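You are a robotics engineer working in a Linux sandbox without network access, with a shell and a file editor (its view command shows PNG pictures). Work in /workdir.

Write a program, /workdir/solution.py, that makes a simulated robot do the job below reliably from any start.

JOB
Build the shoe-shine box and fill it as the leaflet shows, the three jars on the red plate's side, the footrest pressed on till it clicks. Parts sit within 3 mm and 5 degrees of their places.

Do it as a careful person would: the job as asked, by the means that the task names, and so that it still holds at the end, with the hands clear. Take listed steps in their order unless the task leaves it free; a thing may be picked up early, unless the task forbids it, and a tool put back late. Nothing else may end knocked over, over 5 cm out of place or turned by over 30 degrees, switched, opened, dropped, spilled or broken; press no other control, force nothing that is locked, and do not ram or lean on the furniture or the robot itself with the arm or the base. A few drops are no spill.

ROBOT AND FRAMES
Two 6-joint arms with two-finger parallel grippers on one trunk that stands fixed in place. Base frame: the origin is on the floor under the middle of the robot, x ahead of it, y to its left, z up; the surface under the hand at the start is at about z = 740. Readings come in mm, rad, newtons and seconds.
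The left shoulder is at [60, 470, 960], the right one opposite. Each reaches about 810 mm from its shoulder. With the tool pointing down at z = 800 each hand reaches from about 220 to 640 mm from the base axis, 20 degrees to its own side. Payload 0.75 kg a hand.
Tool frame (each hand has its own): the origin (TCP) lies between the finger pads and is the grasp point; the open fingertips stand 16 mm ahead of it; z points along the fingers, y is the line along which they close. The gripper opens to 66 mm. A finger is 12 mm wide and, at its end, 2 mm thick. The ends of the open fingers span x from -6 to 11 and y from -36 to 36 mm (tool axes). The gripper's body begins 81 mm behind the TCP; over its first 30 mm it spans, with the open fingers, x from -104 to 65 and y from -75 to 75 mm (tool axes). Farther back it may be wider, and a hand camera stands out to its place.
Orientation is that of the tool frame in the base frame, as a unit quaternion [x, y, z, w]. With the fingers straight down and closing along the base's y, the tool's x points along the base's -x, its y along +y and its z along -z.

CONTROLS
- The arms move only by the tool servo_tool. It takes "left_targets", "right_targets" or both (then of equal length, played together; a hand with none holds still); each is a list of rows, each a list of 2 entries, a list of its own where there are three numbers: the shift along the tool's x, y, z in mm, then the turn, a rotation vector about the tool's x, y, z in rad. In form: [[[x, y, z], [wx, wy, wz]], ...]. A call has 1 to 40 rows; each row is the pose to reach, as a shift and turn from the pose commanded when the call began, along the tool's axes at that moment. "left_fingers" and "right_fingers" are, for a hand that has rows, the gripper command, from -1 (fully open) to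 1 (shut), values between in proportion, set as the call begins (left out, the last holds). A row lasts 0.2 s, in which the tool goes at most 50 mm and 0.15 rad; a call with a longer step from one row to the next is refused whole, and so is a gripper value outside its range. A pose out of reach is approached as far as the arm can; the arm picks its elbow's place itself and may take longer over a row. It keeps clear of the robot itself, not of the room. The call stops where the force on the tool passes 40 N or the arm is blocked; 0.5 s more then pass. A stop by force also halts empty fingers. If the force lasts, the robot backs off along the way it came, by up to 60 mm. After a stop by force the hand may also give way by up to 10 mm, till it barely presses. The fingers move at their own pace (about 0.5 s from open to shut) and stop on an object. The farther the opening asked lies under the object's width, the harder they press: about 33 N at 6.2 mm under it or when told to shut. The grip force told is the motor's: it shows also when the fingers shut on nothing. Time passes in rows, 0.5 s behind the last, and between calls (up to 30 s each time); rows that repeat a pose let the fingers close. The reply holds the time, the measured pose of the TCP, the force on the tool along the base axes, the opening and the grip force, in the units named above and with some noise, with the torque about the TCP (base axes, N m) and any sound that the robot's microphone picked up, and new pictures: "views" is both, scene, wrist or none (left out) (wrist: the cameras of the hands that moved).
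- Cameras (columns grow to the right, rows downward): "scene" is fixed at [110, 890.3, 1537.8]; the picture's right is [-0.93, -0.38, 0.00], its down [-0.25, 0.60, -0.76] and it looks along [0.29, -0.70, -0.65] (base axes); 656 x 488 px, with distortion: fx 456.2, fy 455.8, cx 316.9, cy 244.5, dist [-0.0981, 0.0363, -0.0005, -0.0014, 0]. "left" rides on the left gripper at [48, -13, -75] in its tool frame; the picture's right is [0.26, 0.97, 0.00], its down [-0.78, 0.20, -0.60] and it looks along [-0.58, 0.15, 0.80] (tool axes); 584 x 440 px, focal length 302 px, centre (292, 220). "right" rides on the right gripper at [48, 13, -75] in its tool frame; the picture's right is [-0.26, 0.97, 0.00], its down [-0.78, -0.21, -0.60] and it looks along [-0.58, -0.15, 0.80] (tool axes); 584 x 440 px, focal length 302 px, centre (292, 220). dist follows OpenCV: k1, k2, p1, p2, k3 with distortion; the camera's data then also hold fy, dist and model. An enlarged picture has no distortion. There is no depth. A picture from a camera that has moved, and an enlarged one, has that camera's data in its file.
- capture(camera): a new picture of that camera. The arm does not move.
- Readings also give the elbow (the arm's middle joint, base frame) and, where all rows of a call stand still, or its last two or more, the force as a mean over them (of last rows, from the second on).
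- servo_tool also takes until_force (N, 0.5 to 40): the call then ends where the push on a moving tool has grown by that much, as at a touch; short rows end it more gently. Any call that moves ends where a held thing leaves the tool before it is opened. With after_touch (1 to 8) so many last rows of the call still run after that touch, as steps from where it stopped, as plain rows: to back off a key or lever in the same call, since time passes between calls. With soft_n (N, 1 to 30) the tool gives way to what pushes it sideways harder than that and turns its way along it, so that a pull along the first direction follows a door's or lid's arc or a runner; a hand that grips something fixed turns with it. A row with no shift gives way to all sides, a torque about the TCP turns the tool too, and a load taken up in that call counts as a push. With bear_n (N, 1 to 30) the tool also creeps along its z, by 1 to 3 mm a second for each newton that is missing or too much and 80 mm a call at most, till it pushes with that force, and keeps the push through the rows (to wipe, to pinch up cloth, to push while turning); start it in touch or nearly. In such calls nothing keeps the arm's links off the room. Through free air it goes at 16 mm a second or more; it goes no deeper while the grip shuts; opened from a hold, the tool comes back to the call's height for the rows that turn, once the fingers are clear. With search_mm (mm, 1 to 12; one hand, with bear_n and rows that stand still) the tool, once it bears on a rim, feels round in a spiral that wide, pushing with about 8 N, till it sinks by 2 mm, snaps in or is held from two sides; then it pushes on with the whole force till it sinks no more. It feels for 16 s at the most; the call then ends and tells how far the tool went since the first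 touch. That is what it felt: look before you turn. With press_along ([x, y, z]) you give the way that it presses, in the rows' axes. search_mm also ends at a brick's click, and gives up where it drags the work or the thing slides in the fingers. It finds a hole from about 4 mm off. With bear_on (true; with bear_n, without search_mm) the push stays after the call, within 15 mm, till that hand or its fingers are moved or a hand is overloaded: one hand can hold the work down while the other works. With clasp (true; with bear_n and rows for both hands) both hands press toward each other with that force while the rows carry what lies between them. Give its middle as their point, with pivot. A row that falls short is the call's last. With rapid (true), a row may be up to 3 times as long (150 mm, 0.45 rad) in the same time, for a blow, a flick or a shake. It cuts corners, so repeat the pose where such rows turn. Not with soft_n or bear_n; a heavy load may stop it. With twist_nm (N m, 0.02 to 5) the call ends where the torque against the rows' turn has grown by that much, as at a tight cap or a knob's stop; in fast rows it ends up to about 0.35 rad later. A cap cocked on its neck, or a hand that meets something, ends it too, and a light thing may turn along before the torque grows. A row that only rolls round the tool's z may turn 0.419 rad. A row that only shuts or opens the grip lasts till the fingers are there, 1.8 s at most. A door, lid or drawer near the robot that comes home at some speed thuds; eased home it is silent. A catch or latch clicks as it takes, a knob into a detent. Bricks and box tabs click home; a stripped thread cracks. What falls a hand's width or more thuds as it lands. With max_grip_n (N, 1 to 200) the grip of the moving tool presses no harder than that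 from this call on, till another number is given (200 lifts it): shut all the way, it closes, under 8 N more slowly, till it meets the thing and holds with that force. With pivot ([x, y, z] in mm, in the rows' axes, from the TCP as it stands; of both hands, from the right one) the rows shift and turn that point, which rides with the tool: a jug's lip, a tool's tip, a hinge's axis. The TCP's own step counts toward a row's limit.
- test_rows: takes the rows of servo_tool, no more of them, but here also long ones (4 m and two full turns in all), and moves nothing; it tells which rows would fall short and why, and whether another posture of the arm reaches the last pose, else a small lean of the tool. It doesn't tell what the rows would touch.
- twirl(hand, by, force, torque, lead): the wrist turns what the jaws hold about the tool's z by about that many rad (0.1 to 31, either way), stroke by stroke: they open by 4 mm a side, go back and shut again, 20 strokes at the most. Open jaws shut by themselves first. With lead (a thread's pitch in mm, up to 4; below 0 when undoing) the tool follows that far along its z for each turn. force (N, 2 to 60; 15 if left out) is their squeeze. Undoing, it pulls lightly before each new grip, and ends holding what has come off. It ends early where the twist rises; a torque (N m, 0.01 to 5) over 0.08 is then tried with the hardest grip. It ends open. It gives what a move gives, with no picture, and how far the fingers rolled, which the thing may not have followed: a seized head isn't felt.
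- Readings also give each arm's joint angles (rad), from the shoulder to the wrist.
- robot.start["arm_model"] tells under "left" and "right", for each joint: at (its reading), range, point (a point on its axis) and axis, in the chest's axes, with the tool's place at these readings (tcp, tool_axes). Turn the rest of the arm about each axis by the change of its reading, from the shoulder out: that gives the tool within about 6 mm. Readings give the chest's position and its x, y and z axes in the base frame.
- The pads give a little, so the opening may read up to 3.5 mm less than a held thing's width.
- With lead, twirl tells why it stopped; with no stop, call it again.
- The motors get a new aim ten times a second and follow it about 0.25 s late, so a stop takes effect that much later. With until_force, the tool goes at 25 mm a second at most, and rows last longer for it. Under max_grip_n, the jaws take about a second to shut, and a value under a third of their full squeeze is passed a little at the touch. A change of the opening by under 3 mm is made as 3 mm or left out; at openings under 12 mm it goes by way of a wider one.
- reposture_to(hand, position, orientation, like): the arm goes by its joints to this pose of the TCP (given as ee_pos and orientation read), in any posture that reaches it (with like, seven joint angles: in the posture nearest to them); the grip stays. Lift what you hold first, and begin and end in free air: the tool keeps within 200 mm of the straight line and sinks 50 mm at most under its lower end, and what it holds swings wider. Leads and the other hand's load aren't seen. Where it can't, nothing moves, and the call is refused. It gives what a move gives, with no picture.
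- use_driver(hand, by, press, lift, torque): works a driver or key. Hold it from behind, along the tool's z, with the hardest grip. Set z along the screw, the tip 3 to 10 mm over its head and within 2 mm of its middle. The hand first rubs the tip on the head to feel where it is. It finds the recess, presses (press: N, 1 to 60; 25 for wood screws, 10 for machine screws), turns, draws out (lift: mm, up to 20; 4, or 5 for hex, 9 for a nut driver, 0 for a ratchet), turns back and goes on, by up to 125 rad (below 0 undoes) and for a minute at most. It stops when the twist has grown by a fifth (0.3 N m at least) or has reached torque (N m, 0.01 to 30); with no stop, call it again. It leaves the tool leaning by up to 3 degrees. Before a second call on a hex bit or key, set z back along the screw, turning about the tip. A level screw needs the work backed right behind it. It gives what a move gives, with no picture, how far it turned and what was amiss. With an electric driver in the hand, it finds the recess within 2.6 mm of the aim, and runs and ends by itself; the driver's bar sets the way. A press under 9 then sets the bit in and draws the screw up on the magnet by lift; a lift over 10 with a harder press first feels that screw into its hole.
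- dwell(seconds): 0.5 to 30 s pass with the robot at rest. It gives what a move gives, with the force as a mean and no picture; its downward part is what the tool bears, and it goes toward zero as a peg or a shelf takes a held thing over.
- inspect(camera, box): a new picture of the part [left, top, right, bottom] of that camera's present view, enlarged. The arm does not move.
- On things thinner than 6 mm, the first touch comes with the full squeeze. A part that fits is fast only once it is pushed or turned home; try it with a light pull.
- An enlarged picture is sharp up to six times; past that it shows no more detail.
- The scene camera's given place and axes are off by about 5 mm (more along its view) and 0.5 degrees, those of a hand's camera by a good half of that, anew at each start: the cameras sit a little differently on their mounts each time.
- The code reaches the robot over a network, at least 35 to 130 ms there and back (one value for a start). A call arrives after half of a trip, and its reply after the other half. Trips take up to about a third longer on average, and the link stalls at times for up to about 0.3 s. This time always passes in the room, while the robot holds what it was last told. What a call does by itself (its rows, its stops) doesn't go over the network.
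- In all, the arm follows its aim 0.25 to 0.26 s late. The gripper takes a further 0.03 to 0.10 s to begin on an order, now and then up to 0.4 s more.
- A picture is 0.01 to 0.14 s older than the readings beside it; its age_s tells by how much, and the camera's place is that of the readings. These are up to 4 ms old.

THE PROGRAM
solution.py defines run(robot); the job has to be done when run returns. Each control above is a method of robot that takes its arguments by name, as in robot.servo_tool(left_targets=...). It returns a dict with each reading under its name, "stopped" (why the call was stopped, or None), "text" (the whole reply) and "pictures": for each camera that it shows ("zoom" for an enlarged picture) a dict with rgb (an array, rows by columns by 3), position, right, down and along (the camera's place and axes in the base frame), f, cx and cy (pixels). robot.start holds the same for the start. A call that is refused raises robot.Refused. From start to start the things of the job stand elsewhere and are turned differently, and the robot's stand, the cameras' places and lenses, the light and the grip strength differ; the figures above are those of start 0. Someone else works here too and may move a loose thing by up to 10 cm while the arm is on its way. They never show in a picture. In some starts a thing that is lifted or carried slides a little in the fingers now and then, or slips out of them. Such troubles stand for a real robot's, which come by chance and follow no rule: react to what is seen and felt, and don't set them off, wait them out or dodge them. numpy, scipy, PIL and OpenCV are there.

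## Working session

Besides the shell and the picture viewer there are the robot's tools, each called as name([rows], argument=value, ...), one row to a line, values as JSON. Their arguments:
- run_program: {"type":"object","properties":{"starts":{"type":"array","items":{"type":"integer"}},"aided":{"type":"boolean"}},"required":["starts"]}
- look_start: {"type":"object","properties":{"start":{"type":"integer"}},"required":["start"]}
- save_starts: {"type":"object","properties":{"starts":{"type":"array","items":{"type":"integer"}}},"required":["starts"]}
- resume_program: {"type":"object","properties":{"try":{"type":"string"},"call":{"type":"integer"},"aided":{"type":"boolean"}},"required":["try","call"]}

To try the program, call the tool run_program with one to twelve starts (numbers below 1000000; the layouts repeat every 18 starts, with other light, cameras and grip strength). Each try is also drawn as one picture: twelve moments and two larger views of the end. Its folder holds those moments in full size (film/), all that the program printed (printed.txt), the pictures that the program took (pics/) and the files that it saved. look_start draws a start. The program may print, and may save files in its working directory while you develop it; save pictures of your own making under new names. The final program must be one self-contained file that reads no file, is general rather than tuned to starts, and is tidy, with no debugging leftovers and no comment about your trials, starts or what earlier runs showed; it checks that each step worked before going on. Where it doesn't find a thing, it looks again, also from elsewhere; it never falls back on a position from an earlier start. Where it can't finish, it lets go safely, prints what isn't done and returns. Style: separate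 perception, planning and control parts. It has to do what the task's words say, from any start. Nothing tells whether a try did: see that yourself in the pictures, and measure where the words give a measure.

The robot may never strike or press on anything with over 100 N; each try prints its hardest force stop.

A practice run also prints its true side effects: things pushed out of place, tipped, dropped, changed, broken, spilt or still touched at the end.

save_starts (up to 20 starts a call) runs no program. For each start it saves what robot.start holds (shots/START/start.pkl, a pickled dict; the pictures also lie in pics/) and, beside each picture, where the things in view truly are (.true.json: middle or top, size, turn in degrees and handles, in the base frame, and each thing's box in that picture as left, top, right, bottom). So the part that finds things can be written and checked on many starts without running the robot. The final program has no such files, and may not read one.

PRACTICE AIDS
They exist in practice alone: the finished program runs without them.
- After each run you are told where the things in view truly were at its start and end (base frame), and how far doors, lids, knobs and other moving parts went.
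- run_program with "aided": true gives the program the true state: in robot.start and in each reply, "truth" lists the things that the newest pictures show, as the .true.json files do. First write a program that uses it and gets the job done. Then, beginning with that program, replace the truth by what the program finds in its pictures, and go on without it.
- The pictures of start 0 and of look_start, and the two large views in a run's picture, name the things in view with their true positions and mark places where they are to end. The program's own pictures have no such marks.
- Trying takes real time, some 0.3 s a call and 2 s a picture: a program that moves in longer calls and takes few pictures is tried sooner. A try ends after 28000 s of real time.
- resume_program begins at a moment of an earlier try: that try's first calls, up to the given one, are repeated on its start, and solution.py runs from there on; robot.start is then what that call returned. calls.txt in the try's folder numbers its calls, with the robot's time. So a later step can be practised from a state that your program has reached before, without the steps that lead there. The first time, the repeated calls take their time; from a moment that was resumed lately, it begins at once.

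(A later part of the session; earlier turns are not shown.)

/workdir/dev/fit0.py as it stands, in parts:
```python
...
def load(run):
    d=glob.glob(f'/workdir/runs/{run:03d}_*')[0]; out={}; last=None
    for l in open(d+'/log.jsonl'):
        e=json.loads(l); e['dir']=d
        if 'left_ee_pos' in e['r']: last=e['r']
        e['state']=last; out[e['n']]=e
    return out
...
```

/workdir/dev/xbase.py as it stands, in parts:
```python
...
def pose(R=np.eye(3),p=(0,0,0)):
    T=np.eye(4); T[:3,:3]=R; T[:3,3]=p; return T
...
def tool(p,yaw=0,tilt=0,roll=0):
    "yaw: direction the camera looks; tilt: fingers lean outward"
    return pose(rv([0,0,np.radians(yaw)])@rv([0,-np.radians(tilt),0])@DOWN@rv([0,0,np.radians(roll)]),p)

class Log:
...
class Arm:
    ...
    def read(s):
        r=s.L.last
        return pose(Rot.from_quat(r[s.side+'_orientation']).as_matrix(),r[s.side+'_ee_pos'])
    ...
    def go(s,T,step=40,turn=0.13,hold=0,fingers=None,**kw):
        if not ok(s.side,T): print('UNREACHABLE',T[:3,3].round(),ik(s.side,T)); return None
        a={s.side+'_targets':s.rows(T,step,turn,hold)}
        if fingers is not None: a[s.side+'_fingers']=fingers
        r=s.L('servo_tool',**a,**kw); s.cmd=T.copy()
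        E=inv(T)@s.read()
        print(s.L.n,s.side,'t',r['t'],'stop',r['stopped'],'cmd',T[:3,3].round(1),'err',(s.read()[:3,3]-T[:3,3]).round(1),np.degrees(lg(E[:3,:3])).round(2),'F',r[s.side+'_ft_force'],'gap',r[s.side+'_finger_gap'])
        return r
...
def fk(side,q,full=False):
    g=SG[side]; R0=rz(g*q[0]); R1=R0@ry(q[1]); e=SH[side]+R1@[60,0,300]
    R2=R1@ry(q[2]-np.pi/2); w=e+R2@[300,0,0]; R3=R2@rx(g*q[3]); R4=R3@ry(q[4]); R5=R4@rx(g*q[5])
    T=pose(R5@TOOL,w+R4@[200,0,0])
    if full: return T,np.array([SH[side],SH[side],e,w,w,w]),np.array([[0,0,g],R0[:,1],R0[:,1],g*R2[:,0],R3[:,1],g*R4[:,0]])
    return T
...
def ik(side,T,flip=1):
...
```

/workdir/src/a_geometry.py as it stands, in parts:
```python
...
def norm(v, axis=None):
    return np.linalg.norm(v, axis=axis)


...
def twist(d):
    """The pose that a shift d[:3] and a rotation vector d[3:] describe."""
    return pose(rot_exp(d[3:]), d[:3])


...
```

View /workdir/dev/v/a.png

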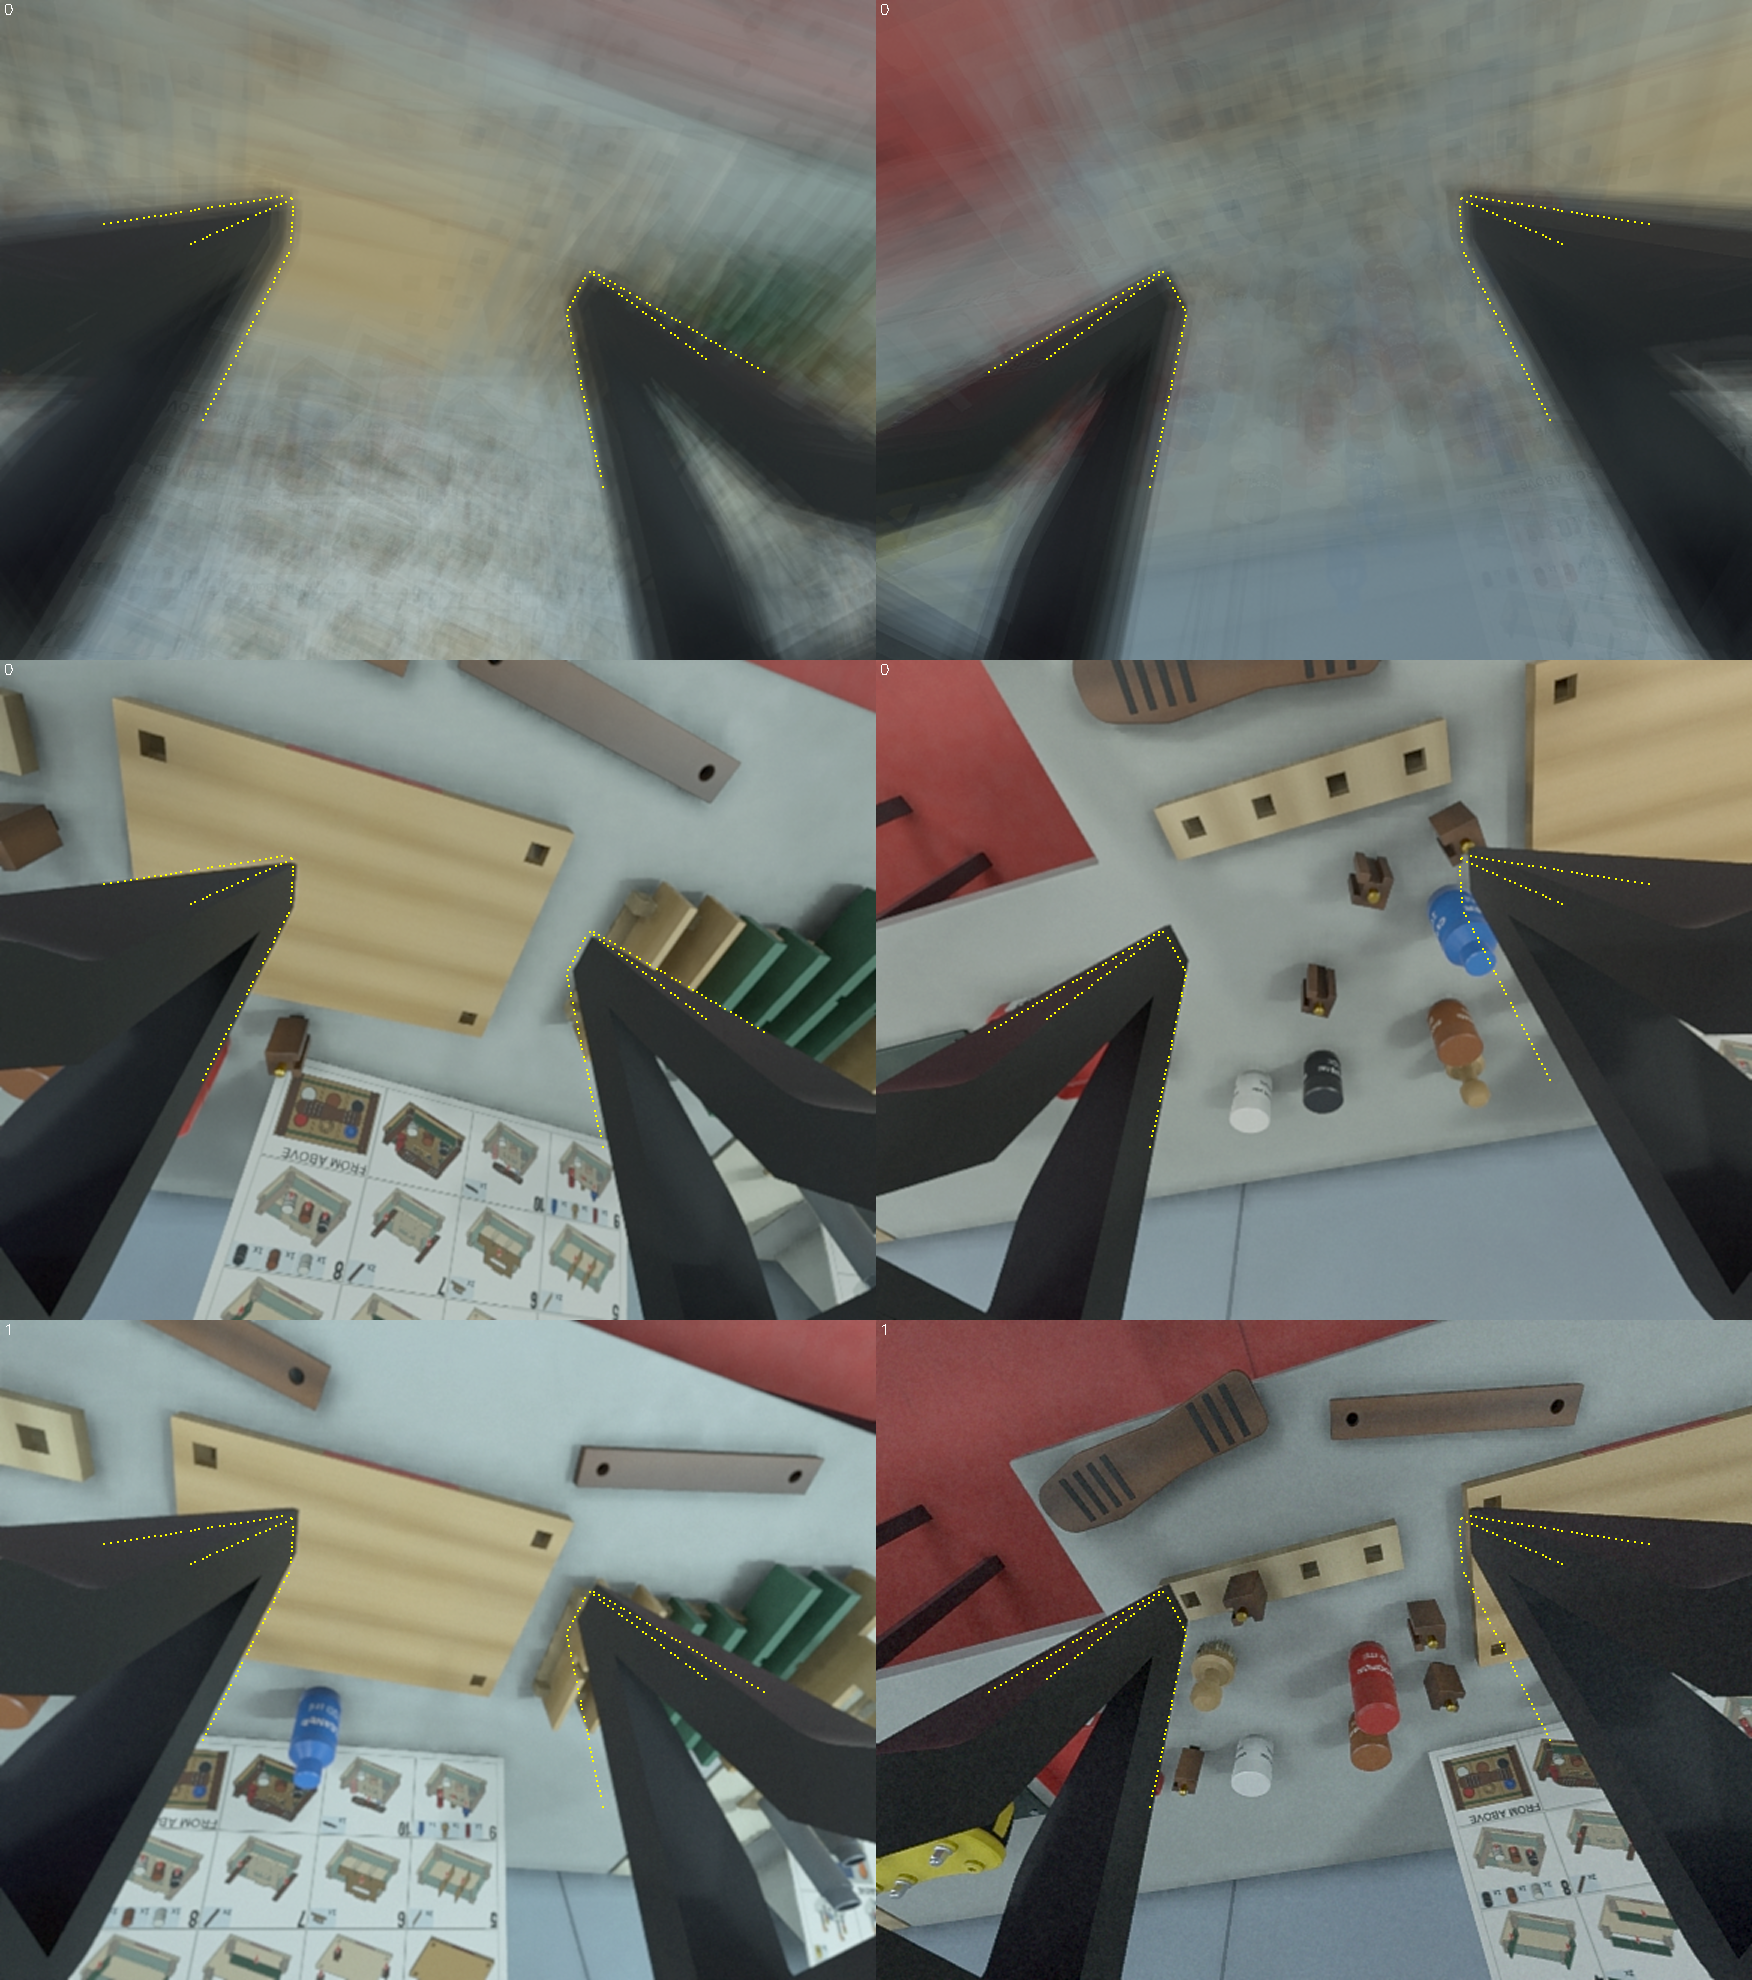

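```bash
cd /workdir && cat dev/e3.py | head -40; cat > /tmp/t.py <<'E'
exec(open('/workdir/dev/xbase.py').read())
exec(open('/workdir/dev/fit0.py').read())
L=load(6); h='left'
def rd(s): return pose(Rotation.from_quat(s[h+'_orientation']).as_matrix(),s[h+'_ee_pos'])
cmd=rd(L[0]['state']); q0=ik(h,cmd)
for n,e in L.items():
    if e['call']=='servo_tool' and h+'_targets' in e['kw']:
        rows=e['kw'][h+'_targets']; cmd=cmd@twist(np.r_[rows[-1][0],rows[-1][1]]); q=ik(h,rd(e['state'])); qc=ik(h,cmd)
        if n>36: print(n,len(rows),'dq',((q-q0)*1000).round(1),'lag',((qc-q)*1000).round(1),e['state'][h+'_ft_force'])
        q0=q
print(L[40]['state']['text'])
E
python /tmp/t.py
```

```text
def run(robot):
    L=Log(robot); l=Arm(L,'left'); r=Arm(L,'right')
    F=[t for t in robot.start['truth'] if t['name']=='box floor'][0]['centre']
    rng=np.random.default_rng(1)
    L('inspect',camera='scene',box=[0,0,656,488])
    for a,o,s in((l,r,1),(r,l,-1)):
        o.go(tool((300,-s*400,1050),0),hold=1)
        n=0
        while n<16:
            yaw=-s*45+rng.uniform(-75,75); T=look(a.side,np.array([F[0],F[1],760])+np.r_[rng.uniform(-30,30,2),0],rng.uniform(250,420),yaw,rng.uniform(-20,30),0)
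            if T[2,3]<900 or T[0,3]>520 or abs(T[1,3])>330 or not ok(a.side,T): continue
            if np.linalg.norm(lg(a.cmd[:3,:3].T@T[:3,:3]))>1.5: continue
            a.go(T,hold=2); a.cap(); n+=1
        if s==1:
            T=look('left',(F[0]-20,F[1]+60,760),230,-45,0); T[2,3]=890
            a.go(T,hold=2); a.cap()
            for ax in range(3):
                for d in [2,4,6,8,10,12,10,8,6,4,2,0,-2,-4,-6,-8,-10,-12,0]:
                    U=T.copy(); U[ax,3]+=d; a.go(U,hold=1)
                    if ax==1 or d%4==0: a.cap()
37 2 dq [ 0.   1.7  0.7  0.  -2.4 -0. ] lag [ 1.  11.5  1.5 -7.3 -2.   0.3] [-5.2, 4.9, -0.6]
38 2 dq [-0.6  3.1 -1.8 -2.1 -0.6  0.3] lag [-1.7 12.6 -3.3 -5.2  0.9 -3.3] [-5.9, 5.1, -0.8]
40 2 dq [-2.8  5.2 -3.6  0.8  0.3 -3.2] lag [-2.1 11.7 -6.3 -6.   3.  -3.4] [-5.8, 5.9, 0.2]
41 2 dq [-3.2  1.3 -3.1 -0.8 -0.  -2.8] lag [-2.2 14.7 -9.8 -5.2  5.5 -3.8] [-5.4, 4.5, -0.3]
43 2 dq [-3.6  3.8 -5.9  1.4 -0.5 -5. ] lag [ -1.8  15.1 -10.7  -6.6   8.4  -2. ] [-5.0, 5.6, -0.5]
44 2 dq [ -3.9   4.7 -10.7   0.    6.   -3.8] lag [-1.2 14.7 -6.8 -6.6  4.9 -1.4] [-5.4, 5.3, 0.1]
46 2 dq [-0.3  0.4 -0.7  0.   0.2 -0.3] lag [ 2.4 10.   0.7 -6.6  2.2  2.1] [-1.8, 1.0, 0.6]
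47 2 dq [ 2.7 -0.4  2.1 -0.  -1.7  2.7] lag [ 2.9  6.1  5.3 -6.6  1.5  2.7] [2.3, -0.7, 2.0]
49 2 dq [ 1.9 -0.3  6.3  1.   2.1  1.4] lag [ 4.3  2.1  5.7 -7.6 -3.1  4.5] [4.1, -2.9, 1.6]
50 2 dq [ 2.8  1.1  6.8 -2.6 -2.8  4.7] lag [ 4.8 -3.3  5.5 -5.  -2.7  3.1] [3.7, -4.3, 0.1]
52 2 dq [ 3.8 -0.5  7.9 -0.5 -3.   4. ] lag [ 4.3 -7.1  4.3 -4.5 -2.1  2.4] [4.8, -4.3, -0.5]
53 2 dq [ 2.1 -0.5  9.1  1.6 -4.9  1.3] lag [  5.6 -10.7   1.7  -6.1   0.4   4.4] [5.9, -5.0, 0.9]
55 2 dq [ 3.   0.1  3.2 -1.3 -0.8  3.6] lag [  5.9 -15.1   5.   -4.9  -1.1   4.2] [5.8, -5.2, -1.2]
56 2 dq [ 2.6 -1.6 10.1  0.9 -6.7  2.2] lag [  6.6 -17.6   1.3  -5.8   3.3   5.4] [6.7, -4.6, -0.2]
58 2 dq [ 3.6 -0.1  1.6  0.1 -1.6  3.5] lag [  6.4 -21.7   6.1  -5.8   2.6   5.2] [5.8, -5.7, -1.2]
59 2 dq [ 3.9 -2.9  7.2 -0.4  0.1  4. ] lag [  6.  -23.    5.3  -5.4   0.3   4.6] [6.7, -6.5, -1.6]
61 2 dq [ 4.2 -4.7  9.3  0.1 -4.6  4.2] lag [  5.2 -22.4   2.3  -5.5   2.7   3.9] [7.4, -6.6, -1.3]
62 2 dq [ 2.2 -3.5  6.9 -0.8 -5.3  2.6] lag [  6.4 -23.    1.6  -4.7   5.8   4.8] [7.2, -5.6, -0.8]
64 2 dq [-13.6   0.2 -22.5   1.1   9.  -14.1] lag [ -0.4   1.6 -14.2  -5.9  10.3  -1.6] [-3.5, 2.8, -2.2]
66 2 dq [-3.8 -0.9 -0.1 -0.   1.  -3.8] lag [-0.1 -1.5 -7.9 -5.9  7.1 -1.4] [-1.1, -0.3, -1.4]
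68 2 dq [-1.7  0.2  0.1 -0.  -0.3 -1.7] lag [-1.9 -5.7 -1.8 -5.8  5.1 -3.2] [2.6, -2.5, -1.2]
70 2 dq [-3.5 -1.   3.1  0.8 -0.2 -3.9] lag [-2.  -8.6  1.2 -6.6  3.2 -2.8] [4.8, -4.3, 0.8]
72 2 dq [-4.6  0.2  7.7 -1.9 -0.8 -4.5] lag [ -1.  -12.7  -0.4  -4.8   1.9  -1.9] [6.2, -5.5, -1.1]
74 2 dq [-1.3 -0.7  4.1  0.8 -1.6 -0.9] lag [ -3.3 -16.    1.5  -5.6   1.3  -4.6] [4.8, -6.2, -0.4]
76 2 dq [-5.7 -1.7  7.6 -0.1 -5.9 -5.7] lag [ -1.2 -18.2  -0.1  -5.5   5.1  -2.6] [5.5, -5.9, -1.6]
78 2 dq [-0.2  0.1 -0.5 -0.   0.4 -0.2] lag [  2.6 -14.3  -5.6  -5.5   6.8   1.2] [3.7, -3.4, -1.4]
80 2 dq [ 0.5  0.  -0.4  0.   0.4  0.5] lag [  5.6 -10.4 -11.3  -5.5   8.5   4.3] [1.0, -0.5, -3.0]
82 2 dq [ 5.7  0.9 -4.8 -0.7  2.1  5.2] lag [  3.5  -7.4 -12.5  -4.8   8.6   2.6] [-0.9, 1.4, -3.3]
84 2 dq [ 3.3 -1.2 -4.3  0.6  1.   3.9] lag [  3.8  -2.2 -14.3  -5.3   9.8   2.3] [-2.8, 3.3, -3.3]
86 2 dq [ 3.6 -0.3 -6.7 -1.6  3.3  4.4] lag [  3.7   2.1 -13.8  -3.7   8.7   1.5] [-2.4, 3.3, -1.8]
88 2 dq [ 3.   0.5 -8.   0.5  3.   2.8] lag [  4.2   5.6 -12.   -4.2   7.9   2.2] [-3.7, 4.7, -1.8]
90 2 dq [ 4.2  1.4 -9.8  0.4  3.8  4. ] lag [ 3.4  8.1 -8.5 -4.7  6.3  1.6] [-4.4, 5.0, -1.6]
92 2 dq [ 4.3 -0.1 -5.8  0.4  1.4  4.2] lag [ 2.5 12.3 -9.1 -5.1  7.1  0.9] [-4.5, 5.4, -0.7]
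94 2 dq [ 2.8  3.  -5.7 -0.9  0.9  3.2] lag [ 3.2 13.4 -9.7 -4.2  8.6  1.1] [-4.8, 6.7, -0.9]
96 2 dq [ 5.8  3.  -8.4 -0.1  5.4  5.9] lag [ 0.8 14.5 -7.7 -4.1  5.5 -1.4] [-5.7, 6.4, 0.3]
98 2 dq [ 2.9  2.8 -5.1 -0.   2.3  2.9] lag [ 1.2 15.8 -9.1 -4.1  5.6 -0.9] [-5.1, 5.9, -0.5]
100 2 dq [ 3.2  5.1 -4.9 -0.  -0.2  3.2] lag [  1.4  14.8 -10.6  -4.    8.1  -0.8] [-5.7, 5.6, -0.8]
102 2 dq [-15.1   0.   26.5  -0.7  -6.8 -15.6] lag [-4.  -9.6  1.  -3.3  1.1 -5.7] [4.1, -4.8, 0.6]
104 2 dq [-1.7 -1.1 -0.1 -0.   1.2 -1.7] lag [ -2.3 -11.5  -1.7  -3.3   5.7  -4. ] [2.2, -3.2, -2.0]
105 2 dq [ 0.5 -0.7  1.1 -0.4  4.   1.5] lag [ -2.8 -13.7  -5.7  -2.8   7.6  -5.5] [-1.1, 0.2, -3.9]
107 2 dq [-3.  -0.6 -0.5  1.6  4.9 -4.4] lag [  0.2 -16.   -8.2  -4.4   8.6  -1. ] [-0.7, -0.7, -4.3]
108 2 dq [-0.2  0.1 -6.1  0.8  7.9 -0.5] lag [  0.3 -19.   -5.   -5.2   6.5  -0.5] [-1.1, 0.2, -4.7]
110 2 dq [ 0.   0.8 -3.1 -0.5  6.7  0.2] lag [  0.3 -22.7  -4.9  -4.7   5.7  -0.8] [1.8, -2.1, -4.3]
111 2 dq [ 0.3 -5.3  0.1 -0.   5.3  0.3] lag [ -0.  -20.2  -8.1  -4.7   6.3  -1.1] [0.6, -1.1, -4.4]
113 2 dq [-0.2  0.  -1.5 -0.   1.5 -0.1] lag [  0.2 -17.4  -3.5  -4.7  -1.1  -1. ] [1.3, -0.7, -3.1]
114 2 dq [-0.3 -1.9  2.8 -0.3 -7.3  0.6] lag [  0.5 -12.7  -3.3  -4.4   0.3  -1.5] [2.2, -1.2, -1.5]
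116 2 dq [-0.1  0.2 -1.1 -1.6 -2.8  0.6] lag [  0.6 -10.    0.8  -2.8  -2.8  -2.1] [1.1, -1.7, -0.9]
117 2 dq [-0.1 -0.9  1.3  0.9 -9.3 -0.6] lag [ 0.7 -6.2  2.5 -3.7  0.7 -1.6] [3.9, -4.1, 0.7]
119 2 dq [-1.5  0.5  1.1  1.3 -4.2 -2.1] lag [ 2.3 -3.7  4.3 -5.  -1.   0.6] [3.8, -4.6, 1.2]
120 2 dq [ 0.9 -0.5  4.5 -1.6 -7.7  1.6] lag [ 1.4 -0.3  2.6 -3.4  0.9 -1. ] [2.7, -3.1, 2.0]
122 2 dq [ 0.2 -0.2  3.3  0.5 -7.6 -0.1] lag [ 1.2  2.9  2.2 -3.9  2.6 -0.9] [3.2, -2.7, 1.6]
123 2 dq [-0.7  0.4  0.5  1.3 -3.5 -1.3] lag [ 1.9  5.6  4.4 -5.2  0.3  0.4] [2.4, -1.1, 2.7]
125 2 dq [ 0.3  0.3  3.  -0.8 -5.1  0.7] lag [ 1.6  8.4  4.2 -4.4 -0.4 -0.3] [1.2, -1.7, 2.3]
126 2 dq [-0.5  0.1  2.5  0.5 -7.1 -1.5] lag [ 2.1 11.4  4.4 -4.9  0.9  1.2] [1.4, -0.8, 3.1]
128 2 dq [ 0.2  1.   4.1 -0.8 -7.   1.3] lag [ 1.9 13.5  3.  -4.   2.  -0.1] [0.6, -0.4, 2.9]
129 2 dq [ 0.2  4.8  1.2  0.8 -4.1 -0.3] lag [ 1.7 11.9  4.4 -4.9  0.4  0.1] [0.6, -0.5, 3.6]
131 2 dq [ 0.3 -1.7  1.8 -0.8 25.9  0.7] lag [  1.4  -5.1 -13.6  -4.1   9.4  -0.6] [-2.6, 2.2, -3.7]
133 8 dq [-487.4 -665.5  234.5   10.4  436.3  293.1] lag [ 10.   -6.2 -20.  -14.5  11.5  12.8] [1.0, -0.4, -4.7]
t: 41.9
left_ee_pos: [363.4, 183.1, 893.2]
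left_orientation: [0.381, 0.925, -0.004, 0.003]
left_ft_force: [-5.8, 5.9, 0.2]
left_wrist_torque: [-0.04, 0.05, -0.02]
left_finger_gap: 66.0
left_grasp_force: 0.0
left_joint angles: [0.756, 0.309, 0.0, 1.728, 0.005, 1.098, -0.03]
left_elbow: [168.1, 369.0, 1228.2]
right_ee_pos: [297.0, -399.6, 1049.7]
right_orientation: [0.0, 1.0, 0.0, -0.002]
right_ft_force: [1.0, 1.2, 0.1]
right_wrist_torque: [-0.01, 0.03, 0.0]
right_finger_gap: 66.0
right_grasp_force: 0.1
right_joint angles: [0.288, -0.367, 0.0, 1.977, 0.002, 1.534, 0.288]
right_elbow: [9.8, -484.9, 1261.0]
left joints allow a turn about the tool's z of: [2.967, -2.967]
chest position: [0.1, -0.3, 960.1]
chest axes: [[1.0, 0.0, 0.0], [0.0, 1.0, 0.0], [0.0, 0.0, 1.0]]
```

```bash
cd /workdir && cat > dev/e7.py <<'E'
def run(robot):
    L=Log(robot); l=Arm(L,'left'); r=Arm(L,'right')
    l.go(tool((330,400,1100),0),hold=1)
    r.go(tool((420,-130,900),30,10),hold=2)
    q=ik('right',r.cmd); out=[]
    def step(dq,tag,hold=0):
        nonlocal q
        q=q+dq; T=fk('right',q); x=L('servo_tool',right_targets=r.rows(T,hold=hold)); r.cmd=T
        out.append((tag,q.copy(),r.read(),np.array(x['right_ft_force']),np.array(x['right_wrist_torque']),x['t'],np.delete(x['right_joint angles'],2)))
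    for k in range(8): step(np.zeros(6),'rest')
    for j,d in ((0,.012),(1,.045),(2,.03),(4,.02)):
        e=np.eye(6)[j]
        for s in (-1,1):
            step(e*s*d,f'pre{j}')
            for k in range(28): step(e*s*0.0004,f'j{j}')
    pickle.dump(out,open('out.pkl','wb'))
E
cat dev/xbase.py dev/e7.py > solution.py
```

```text
(no output)
```

run_program(starts=[17,12])

```text
start 17: the program ran to its end; ended at 188 s after 242 calls; force stops 0; side effects: none; picture: runs/011_start17/film.png
truly, at the start (base frame, mm): box floor middle [455.0, 80.0, 750.0], turned -90.0 degrees; long green panel middle [448.0, 487.0, 769.0], turned 3.0 degrees; short green panel middle [452.0, 407.0, 769.0], turned 3.0 degrees; slotted divider middle [456.0, 327.0, 769.0], turned 3.0 degrees; brown rail middle [289.0, 232.0, 746.0], turned -8.0 degrees; long green panel middle [450.0, 447.0, 769.0], turned 3.0 degrees; short green panel middle [454.0, 367.0, 769.0], turned 3.0 degrees; slotted divider middle [458.0, 287.0, 769.0], turned 3.0 degrees; brown rail middle [287.0, -29.0, 746.0], turned 0.0 degrees; handle board middle [446.0, 527.0, 813.0], turned 3.0 degrees; corner post middle [635.0, -155.0, 775.0], turned -103.0 degrees; corner post middle [565.0, -280.0, 775.0], turned 42.0 degrees; corner post middle [546.0, -356.0, 775.0], turned -65.0 degrees; corner post middle [574.0, -108.0, 775.0], turned -107.0 degrees; black cream jar middle [475.0, -326.0, 771.0], turned -27.0 degrees; brown cream jar middle [662.0, -69.0, 771.0], turned 178.0 degrees
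truly, at the end (base frame, mm): box floor middle [455.0, 80.0, 750.0], turned -90.0 degrees; long green panel middle [448.0, 487.0, 769.0], turned 3.0 degrees; short green panel middle [452.0, 407.0, 769.0], turned 3.0 degrees; slotted divider middle [456.0, 327.0, 769.0], turned 3.0 degrees; brown rail middle [289.0, 232.0, 746.0], turned -8.0 degrees; long green panel middle [450.0, 447.0, 769.0], turned 3.0 degrees; short green panel middle [454.0, 367.0, 769.0], turned 3.0 degrees; slotted divider middle [458.0, 287.0, 769.0], turned 3.0 degrees; brown rail middle [287.0, -29.0, 746.0], turned 0.0 degrees; handle board middle [446.0, 527.0, 813.0], turned 3.0 degrees; corner post middle [635.0, -155.0, 775.0], turned -103.0 degrees; corner post middle [565.0, -280.0, 775.0], turned 42.0 degrees; corner post middle [546.0, -356.0, 775.0], turned -65.0 degrees; corner post middle [574.0, -108.0, 775.0], turned -107.0 degrees; black cream jar middle [475.0, -326.0, 771.0], turned -27.0 degrees; brown cream jar middle [662.0, -69.0, 771.0], turned 178.0 degrees
1 left t 2.6 stop None cmd [ 330.  400. 1100.] err [ 4.5  1.1 -6.2] [0.46 0.46 0.11] F [6.5, -2.5, 2.6] gap 66.0
2 right t 4.8 stop None cmd [ 420. -130.  900.] err [ 0.5 -3.9  0.2] [0.32 0.09 0.42] F [-4.6, -4.3, 1.0] gap 66.0

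start 12: the program ran to its end; ended at 190 s after 242 calls; force stops 0; side effects: none; picture: runs/011_start12/film.png
truly, at the start (base frame, mm): box floor middle [484.0, 142.0, 750.0], turned 81.0 degrees; long green panel middle [438.0, 560.0, 769.0], turned 5.0 degrees; short green panel middle [445.0, 480.0, 769.0], turned 5.0 degrees; slotted divider middle [452.0, 401.0, 769.0], turned 5.0 degrees; brown rail middle [278.0, 281.0, 746.0], turned 2.0 degrees; long green panel middle [442.0, 520.0, 769.0], turned 5.0 degrees; short green panel middle [449.0, 440.0, 769.0], turned 5.0 degrees; slotted divider middle [456.0, 361.0, 769.0], turned 5.0 degrees; brown rail middle [272.0, 48.0, 746.0], turned -1.0 degrees; handle board middle [434.0, 600.0, 813.0], turned 5.0 degrees; corner post middle [488.0, -88.0, 754.0], turned 64.0 degrees; corner post middle [682.0, -104.0, 775.0], turned -47.0 degrees; corner post middle [534.0, -68.0, 775.0], turned 144.0 degrees; corner post middle [531.0, -331.0, 775.0], turned 99.0 degrees; black cream jar middle [413.0, -357.0, 771.0], turned 54.0 degrees; brown cream jar middle [597.0, -217.0, 771.0], turned 178.0 degrees
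truly, at the end (base frame, mm): box floor middle [484.0, 142.0, 750.0], turned 81.0 degrees; long green panel middle [438.0, 560.0, 769.0], turned 5.0 degrees; short green panel middle [445.0, 480.0, 769.0], turned 5.0 degrees; slotted divider middle [452.0, 401.0, 769.0], turned 5.0 degrees; brown rail middle [278.0, 281.0, 746.0], turned 2.0 degrees; long green panel middle [442.0, 520.0, 769.0], turned 5.0 degrees; short green panel middle [449.0, 440.0, 769.0], turned 5.0 degrees; slotted divider middle [456.0, 361.0, 769.0], turned 5.0 degrees; brown rail middle [272.0, 48.0, 746.0], turned -1.0 degrees; handle board middle [434.0, 600.0, 813.0], turned 5.0 degrees; corner post middle [488.0, -88.0, 754.0], turned 64.0 degrees; corner post middle [682.0, -104.0, 775.0], turned -47.0 degrees; corner post middle [534.0, -68.0, 775.0], turned 144.0 degrees; corner post middle [531.0, -331.0, 775.0], turned 99.0 degrees; black cream jar middle [413.0, -357.0, 771.0], turned 54.0 degrees; brown cream jar middle [597.0, -217.0, 771.0], turned 178.0 degrees
1 left t 2.0 stop None cmd [ 330.  400. 1100.] err [ 3.9  0.8 -1.9] [0.34 0.46 0.  ] F [6.6, -1.7, 2.8] gap 65.9
2 right t 4.0 stop None cmd [ 420. -130.  900.] err [ 1.3 -1.3  7.4] [-0.03 -0.36  0.56] F [-1.4, -1.1, 2.5] gap 65.9
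```

```bash
cd /workdir; python -c "import matplotlib; print(matplotlib.__version__)"; cat > /tmp/t.py <<'E'
exec(open('/workdir/dev/xbase.py').read())
np.set_printoptions(suppress=True,linewidth=220,precision=2)
for st in (17,12):
    out=pickle.load(open(f'/workdir/runs/011_start{st}/out.pkl','rb'))
    print('rest',np.array([o[2][:3,3] for o in out[:8]]).T)
    i=8
    for j in (0,1,2,4):
        for s in (-1,1):
            seg=out[i:i+29]; i+=29
            # displacement of the TCP position expressed in joint j
            lag=[]
            for o in seg:
                T,P,A=fk('right',o[1],True); J=np.cross(A[j],T[:3,3]-P[j]); lag.append(J@(o[2][:3,3]-seg[0][2][:3,3])/(J@J)*1000)
            print(st,j,s,'lever',int(np.linalg.norm(J)),'lag0',((seg[0][1]-ik('right',seg[0][2]))[j]*1000).round(1),np.array(lag).round(1))
E
python /tmp/t.py
```

```text
rest [[ 420.7  420.8  420.9  420.9  420.9  421.   421.   421.1]
 [-133.7 -133.6 -133.5 -133.6 -133.5 -133.4 -133.4 -133.3]
 [ 900.2  900.3  900.3  900.6  900.6  900.6  900.6  900.6]]
17 0 -1 lever 495 lag0 -0.7 [ 0.   0.  -0.1 -0.3 -0.2  0.2  0.2 -0.8 -0.9 -1.6 -1.8 -1.9 -2.1 -3.1 -3.2 -3.3 -3.5 -4.3 -4.5 -4.6 -6.  -6.2 -7.6 -7.6 -8.  -8.3 -8.3 -8.5 -8.7]
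17 0 1 lever 495 lag0 0.8 [0.  1.  1.1 1.1 1.1 3.2 4.  4.1 4.2 4.4 4.4 4.4 4.5 4.5 4.5 5.7 5.7 6.2 6.2 6.2 6.4 6.5 7.5 7.7 7.8 7.8 8.  8.  8.1]
17 1 -1 lever 498 lag0 -38.0 [  0.   -1.8  -2.4  -3.   -3.6  -4.6  -5.2  -6.2  -7.8  -8.4  -9.4 -10.2 -10.4 -11.2 -12.3 -13.1 -14.1 -14.9 -14.9 -15.5 -16.4 -16.8 -17.4 -17.8 -18.4 -18.8 -19.4 -19.8 -20.4]
17 1 1 lever 498 lag0 9.0 [ 0.   1.6  2.   2.5  2.7  4.7  4.9  5.1  5.1  5.5  6.2  6.6  7.   7.2  9.5 12.5 12.7 12.9 13.4 14.2 14.6 14.8 15.3 15.5 15.7 15.8 16.  16.2 16.4]
17 2 -1 lever 437 lag0 -2.4 [ 0.  -0.5 -0.8 -1.  -1.5 -1.6 -1.7 -2.2 -2.4 -3.  -4.4 -4.7 -5.  -5.6 -5.9 -6.2 -6.5 -6.8 -6.9 -7.7 -7.7 -7.8 -7.6 -7.7 -7.8 -7.9 -7.8 -7.9 -8. ]
17 2 1 lever 437 lag0 -4.4 [ 0.   0.5  0.9  1.3  1.7  2.5  2.8  3.   3.2  3.3  3.3  3.3  3.5  3.8  4.6  5.2  5.6  5.9  6.1  6.7  6.8  7.2  8.6  9.   9.2 13.3 12.9 12.5 12.5]
17 4 -1 lever 200 lag0 -10.5 [  0.   -1.5  -2.3  -3.4  -6.4  -7.9  -9.1 -13.5 -14.6 -15.4 -16.2 -22.  -21.8 -21.4 -20.5 -20.8 -20.8 -20.5 -20.5 -20.5 -20.8 -20.8 -21.2 -21.1 -21.5 -21.5 -21.9 -24.2 -24.6]
17 4 1 lever 199 lag0 1.0 [ 0.   1.2  2.   3.2  3.6  4.4  5.2  6.4  7.2  7.   7.9  8.7  9.5 12.7 14.8 15.5 15.3 15.7 16.6 17.3 18.4 19.2 21.3 21.3 21.7 21.7 22.4 22.  22. ]
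rest [[ 421.2  421.1  421.1  421.1  421.1  421.   421.   420.9]
 [-131.3 -131.3 -131.3 -131.3 -131.3 -131.3 -131.3 -131.2]
 [ 907.2  907.1  906.9  906.6  906.5  906.4  906.2  906.1]]
12 0 -1 lever 495 lag0 -1.5 [ 0.  -0.1 -0.1 -0.3 -0.1 -1.3 -2.  -2.1 -2.3 -3.3 -3.7 -3.7 -3.5 -3.6 -3.8 -5.8 -5.9 -6.1 -6.2 -6.4 -6.5 -6.6 -6.6 -6.9 -7.1 -7.2 -7.5 -8.7 -9.4]
12 0 1 lever 495 lag0 1.9 [ 0.   0.9  1.   1.5  1.7  2.7  2.7  3.   3.7  3.7  4.8  5.   4.7  5.   5.4  5.5  5.7  6.7  6.8  7.6  7.7  8.7  9.   9.1  9.6  9.7  9.7 10.4 11.3]
12 1 -1 lever 498 lag0 -29.2 [  0.   -1.4  -2.   -2.7  -3.3  -4.7  -5.8  -6.8  -7.4  -7.8  -8.2  -8.9  -9.5 -10.1 -10.5 -10.9 -11.5 -12.1 -12.7 -13.4 -13.8 -14.4 -15.2 -15.8 -16.2 -17.  -17.8 -18.3 -18.7]
12 1 1 lever 498 lag0 11.7 [ 0.   1.6  2.   3.8  4.   4.   4.4  4.8  5.1  5.5  5.9  6.1  7.   8.   8.   8.6  9.   9.5 10.7 10.9 11.3 11.7 12.5 12.7 12.9 13.1 13.3 14.1 14.3]
12 2 -1 lever 437 lag0 -7.1 [  0.   -3.4  -4.   -4.   -4.6  -5.   -5.8  -6.   -6.4  -6.7  -6.9  -7.   -7.   -7.3  -7.3  -9.3  -9.4  -9.4  -9.7  -9.8  -9.8  -9.9 -10.  -10.1 -10.4 -10.5  -9.8 -10.8 -10.6]
12 2 1 lever 437 lag0 -0.2 [ 0.   0.9  1.5  2.6  3.2  3.8  4.3  4.9  5.7  5.9  6.3  6.4  7.2  7.7  8.1  8.5  8.9  9.4  9.9 10.2 10.6 11.  11.1 11.1 11.5 11.7 11.7 11.9 12.3]
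12 4 -1 lever 200 lag0 -6.8 [  0.   -0.7  -1.4  -2.1  -2.   -2.3  -2.7  -2.7  -2.9  -3.4  -2.6  -3.4  -3.8  -4.5  -6.   -9.5  -9.7  -9.7  -9.7  -9.6 -10.3 -10.7 -11.5 -11.8 -11.3 -11.2 -11.5 -11.1 -11.4]
12 4 1 lever 199 lag0 7.3 [ 0.   4.6  5.4  5.8  6.9  7.3  7.4  8.2  8.6  9.   9.4  9.8 10.3 10.3 10.7 11.   9.4 10.2 11.  11.8 16.3 16.3 16.3 16.7 17.1 17.9 18.7 19.1 19.1]Traceback (most recent call last):
  File "<string>", line 1, in <module>
    import matplotlib; print(matplotlib.__version__)
    ^^^^^^^^^^^^^^^^^
ModuleNotFoundError: No module named 'matplotlib'
```

```bash
cd /workdir && ls -l --time-style=full-iso runs/011_start1*/ | cut -c20-120; head -5 runs/011_start17/calls.txt; tail -2 runs/011_start17/calls.txt; ls -l --time-style=full-iso runs/006_start17/ | cut -c20-120 | sed -n '1,12p;$p'
```

```text
agent    5324 1970-01-01 00:00:00.000000000 +0000 calls.txt
agent    4096 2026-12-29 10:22:36.134401364 +0000 film
agent 1102882 1970-01-01 00:00:00.000000000 +0000 film.png
agent  464190 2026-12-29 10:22:28.441929196 +0000 log.jsonl
agent  105968 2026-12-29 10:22:28.446132066 +0000 out.pkl
agent  398180 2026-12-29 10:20:01.526395713 +0000 p0000_left.png
agent  332325 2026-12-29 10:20:01.506395712 +0000 p0000_right.png
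agent  506533 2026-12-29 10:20:01.490395712 +0000 p0000_scene.png
agent    4096 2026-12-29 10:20:01.222477611 +0000 pics
agent     231 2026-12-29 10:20:04.531821594 +0000 printed.txt
agent    5247 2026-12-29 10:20:00.896055100 +0000 solution.py



agent    5324 1970-01-01 00:00:00.000000000 +0000 calls.txt
agent    4096 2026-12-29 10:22:35.854401353 +0000 film
agent 1077669 1970-01-01 00:00:00.000000000 +0000 film.png
agent  464197 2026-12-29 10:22:28.014789251 +0000 log.jsonl
agent  105968 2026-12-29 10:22:28.018957241 +0000 out.pkl
agent  414221 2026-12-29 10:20:01.354395707 +0000 p0000_left.png
agent  327550 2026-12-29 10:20:01.334395706 +0000 p0000_right.png
agent  509376 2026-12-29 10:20:01.314395705 +0000 p0000_scene.png
agent    4096 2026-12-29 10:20:00.923080469 +0000 pics
agent     228 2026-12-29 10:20:04.950426719 +0000 printed.txt
agent    5247 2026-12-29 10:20:00.595057978 +0000 solution.py
1 2.6 s servo_tool
2 4.8 s servo_tool
3 5.5 s servo_tool
4 6.3 s servo_tool
5 7.1 s servo_tool
241 187.0 s servo_tool
242 187.8 s servo_tool

agent    3327 1970-01-01 00:00:00.000000000 +0000 calls.txt
agent    4096 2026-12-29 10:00:58.530353937 +0000 film
agent 1232894 1970-01-01 00:00:00.000000000 +0000 film.png
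agent  616623 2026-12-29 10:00:50.866353657 +0000 log.jsonl
agent  414221 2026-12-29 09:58:21.798348209 +0000 p0000_left.png
agent  327550 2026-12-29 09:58:21.778348208 +0000 p0000_right.png
agent  509376 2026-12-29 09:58:21.758348207 +0000 p0000_scene.png
agent  518825 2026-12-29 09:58:22.662348240 +0000 p0001_zoom.png
agent  415258 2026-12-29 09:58:26.054348364 +0000 p0004_left.png
agent  403587 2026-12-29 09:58:28.470348453 +0000 p0006_left.png
agent  409315 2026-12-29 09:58:31.114348549 +0000 p0008_left.png
agent    5539 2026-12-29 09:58:20.858972689 +0000 solution.py
```

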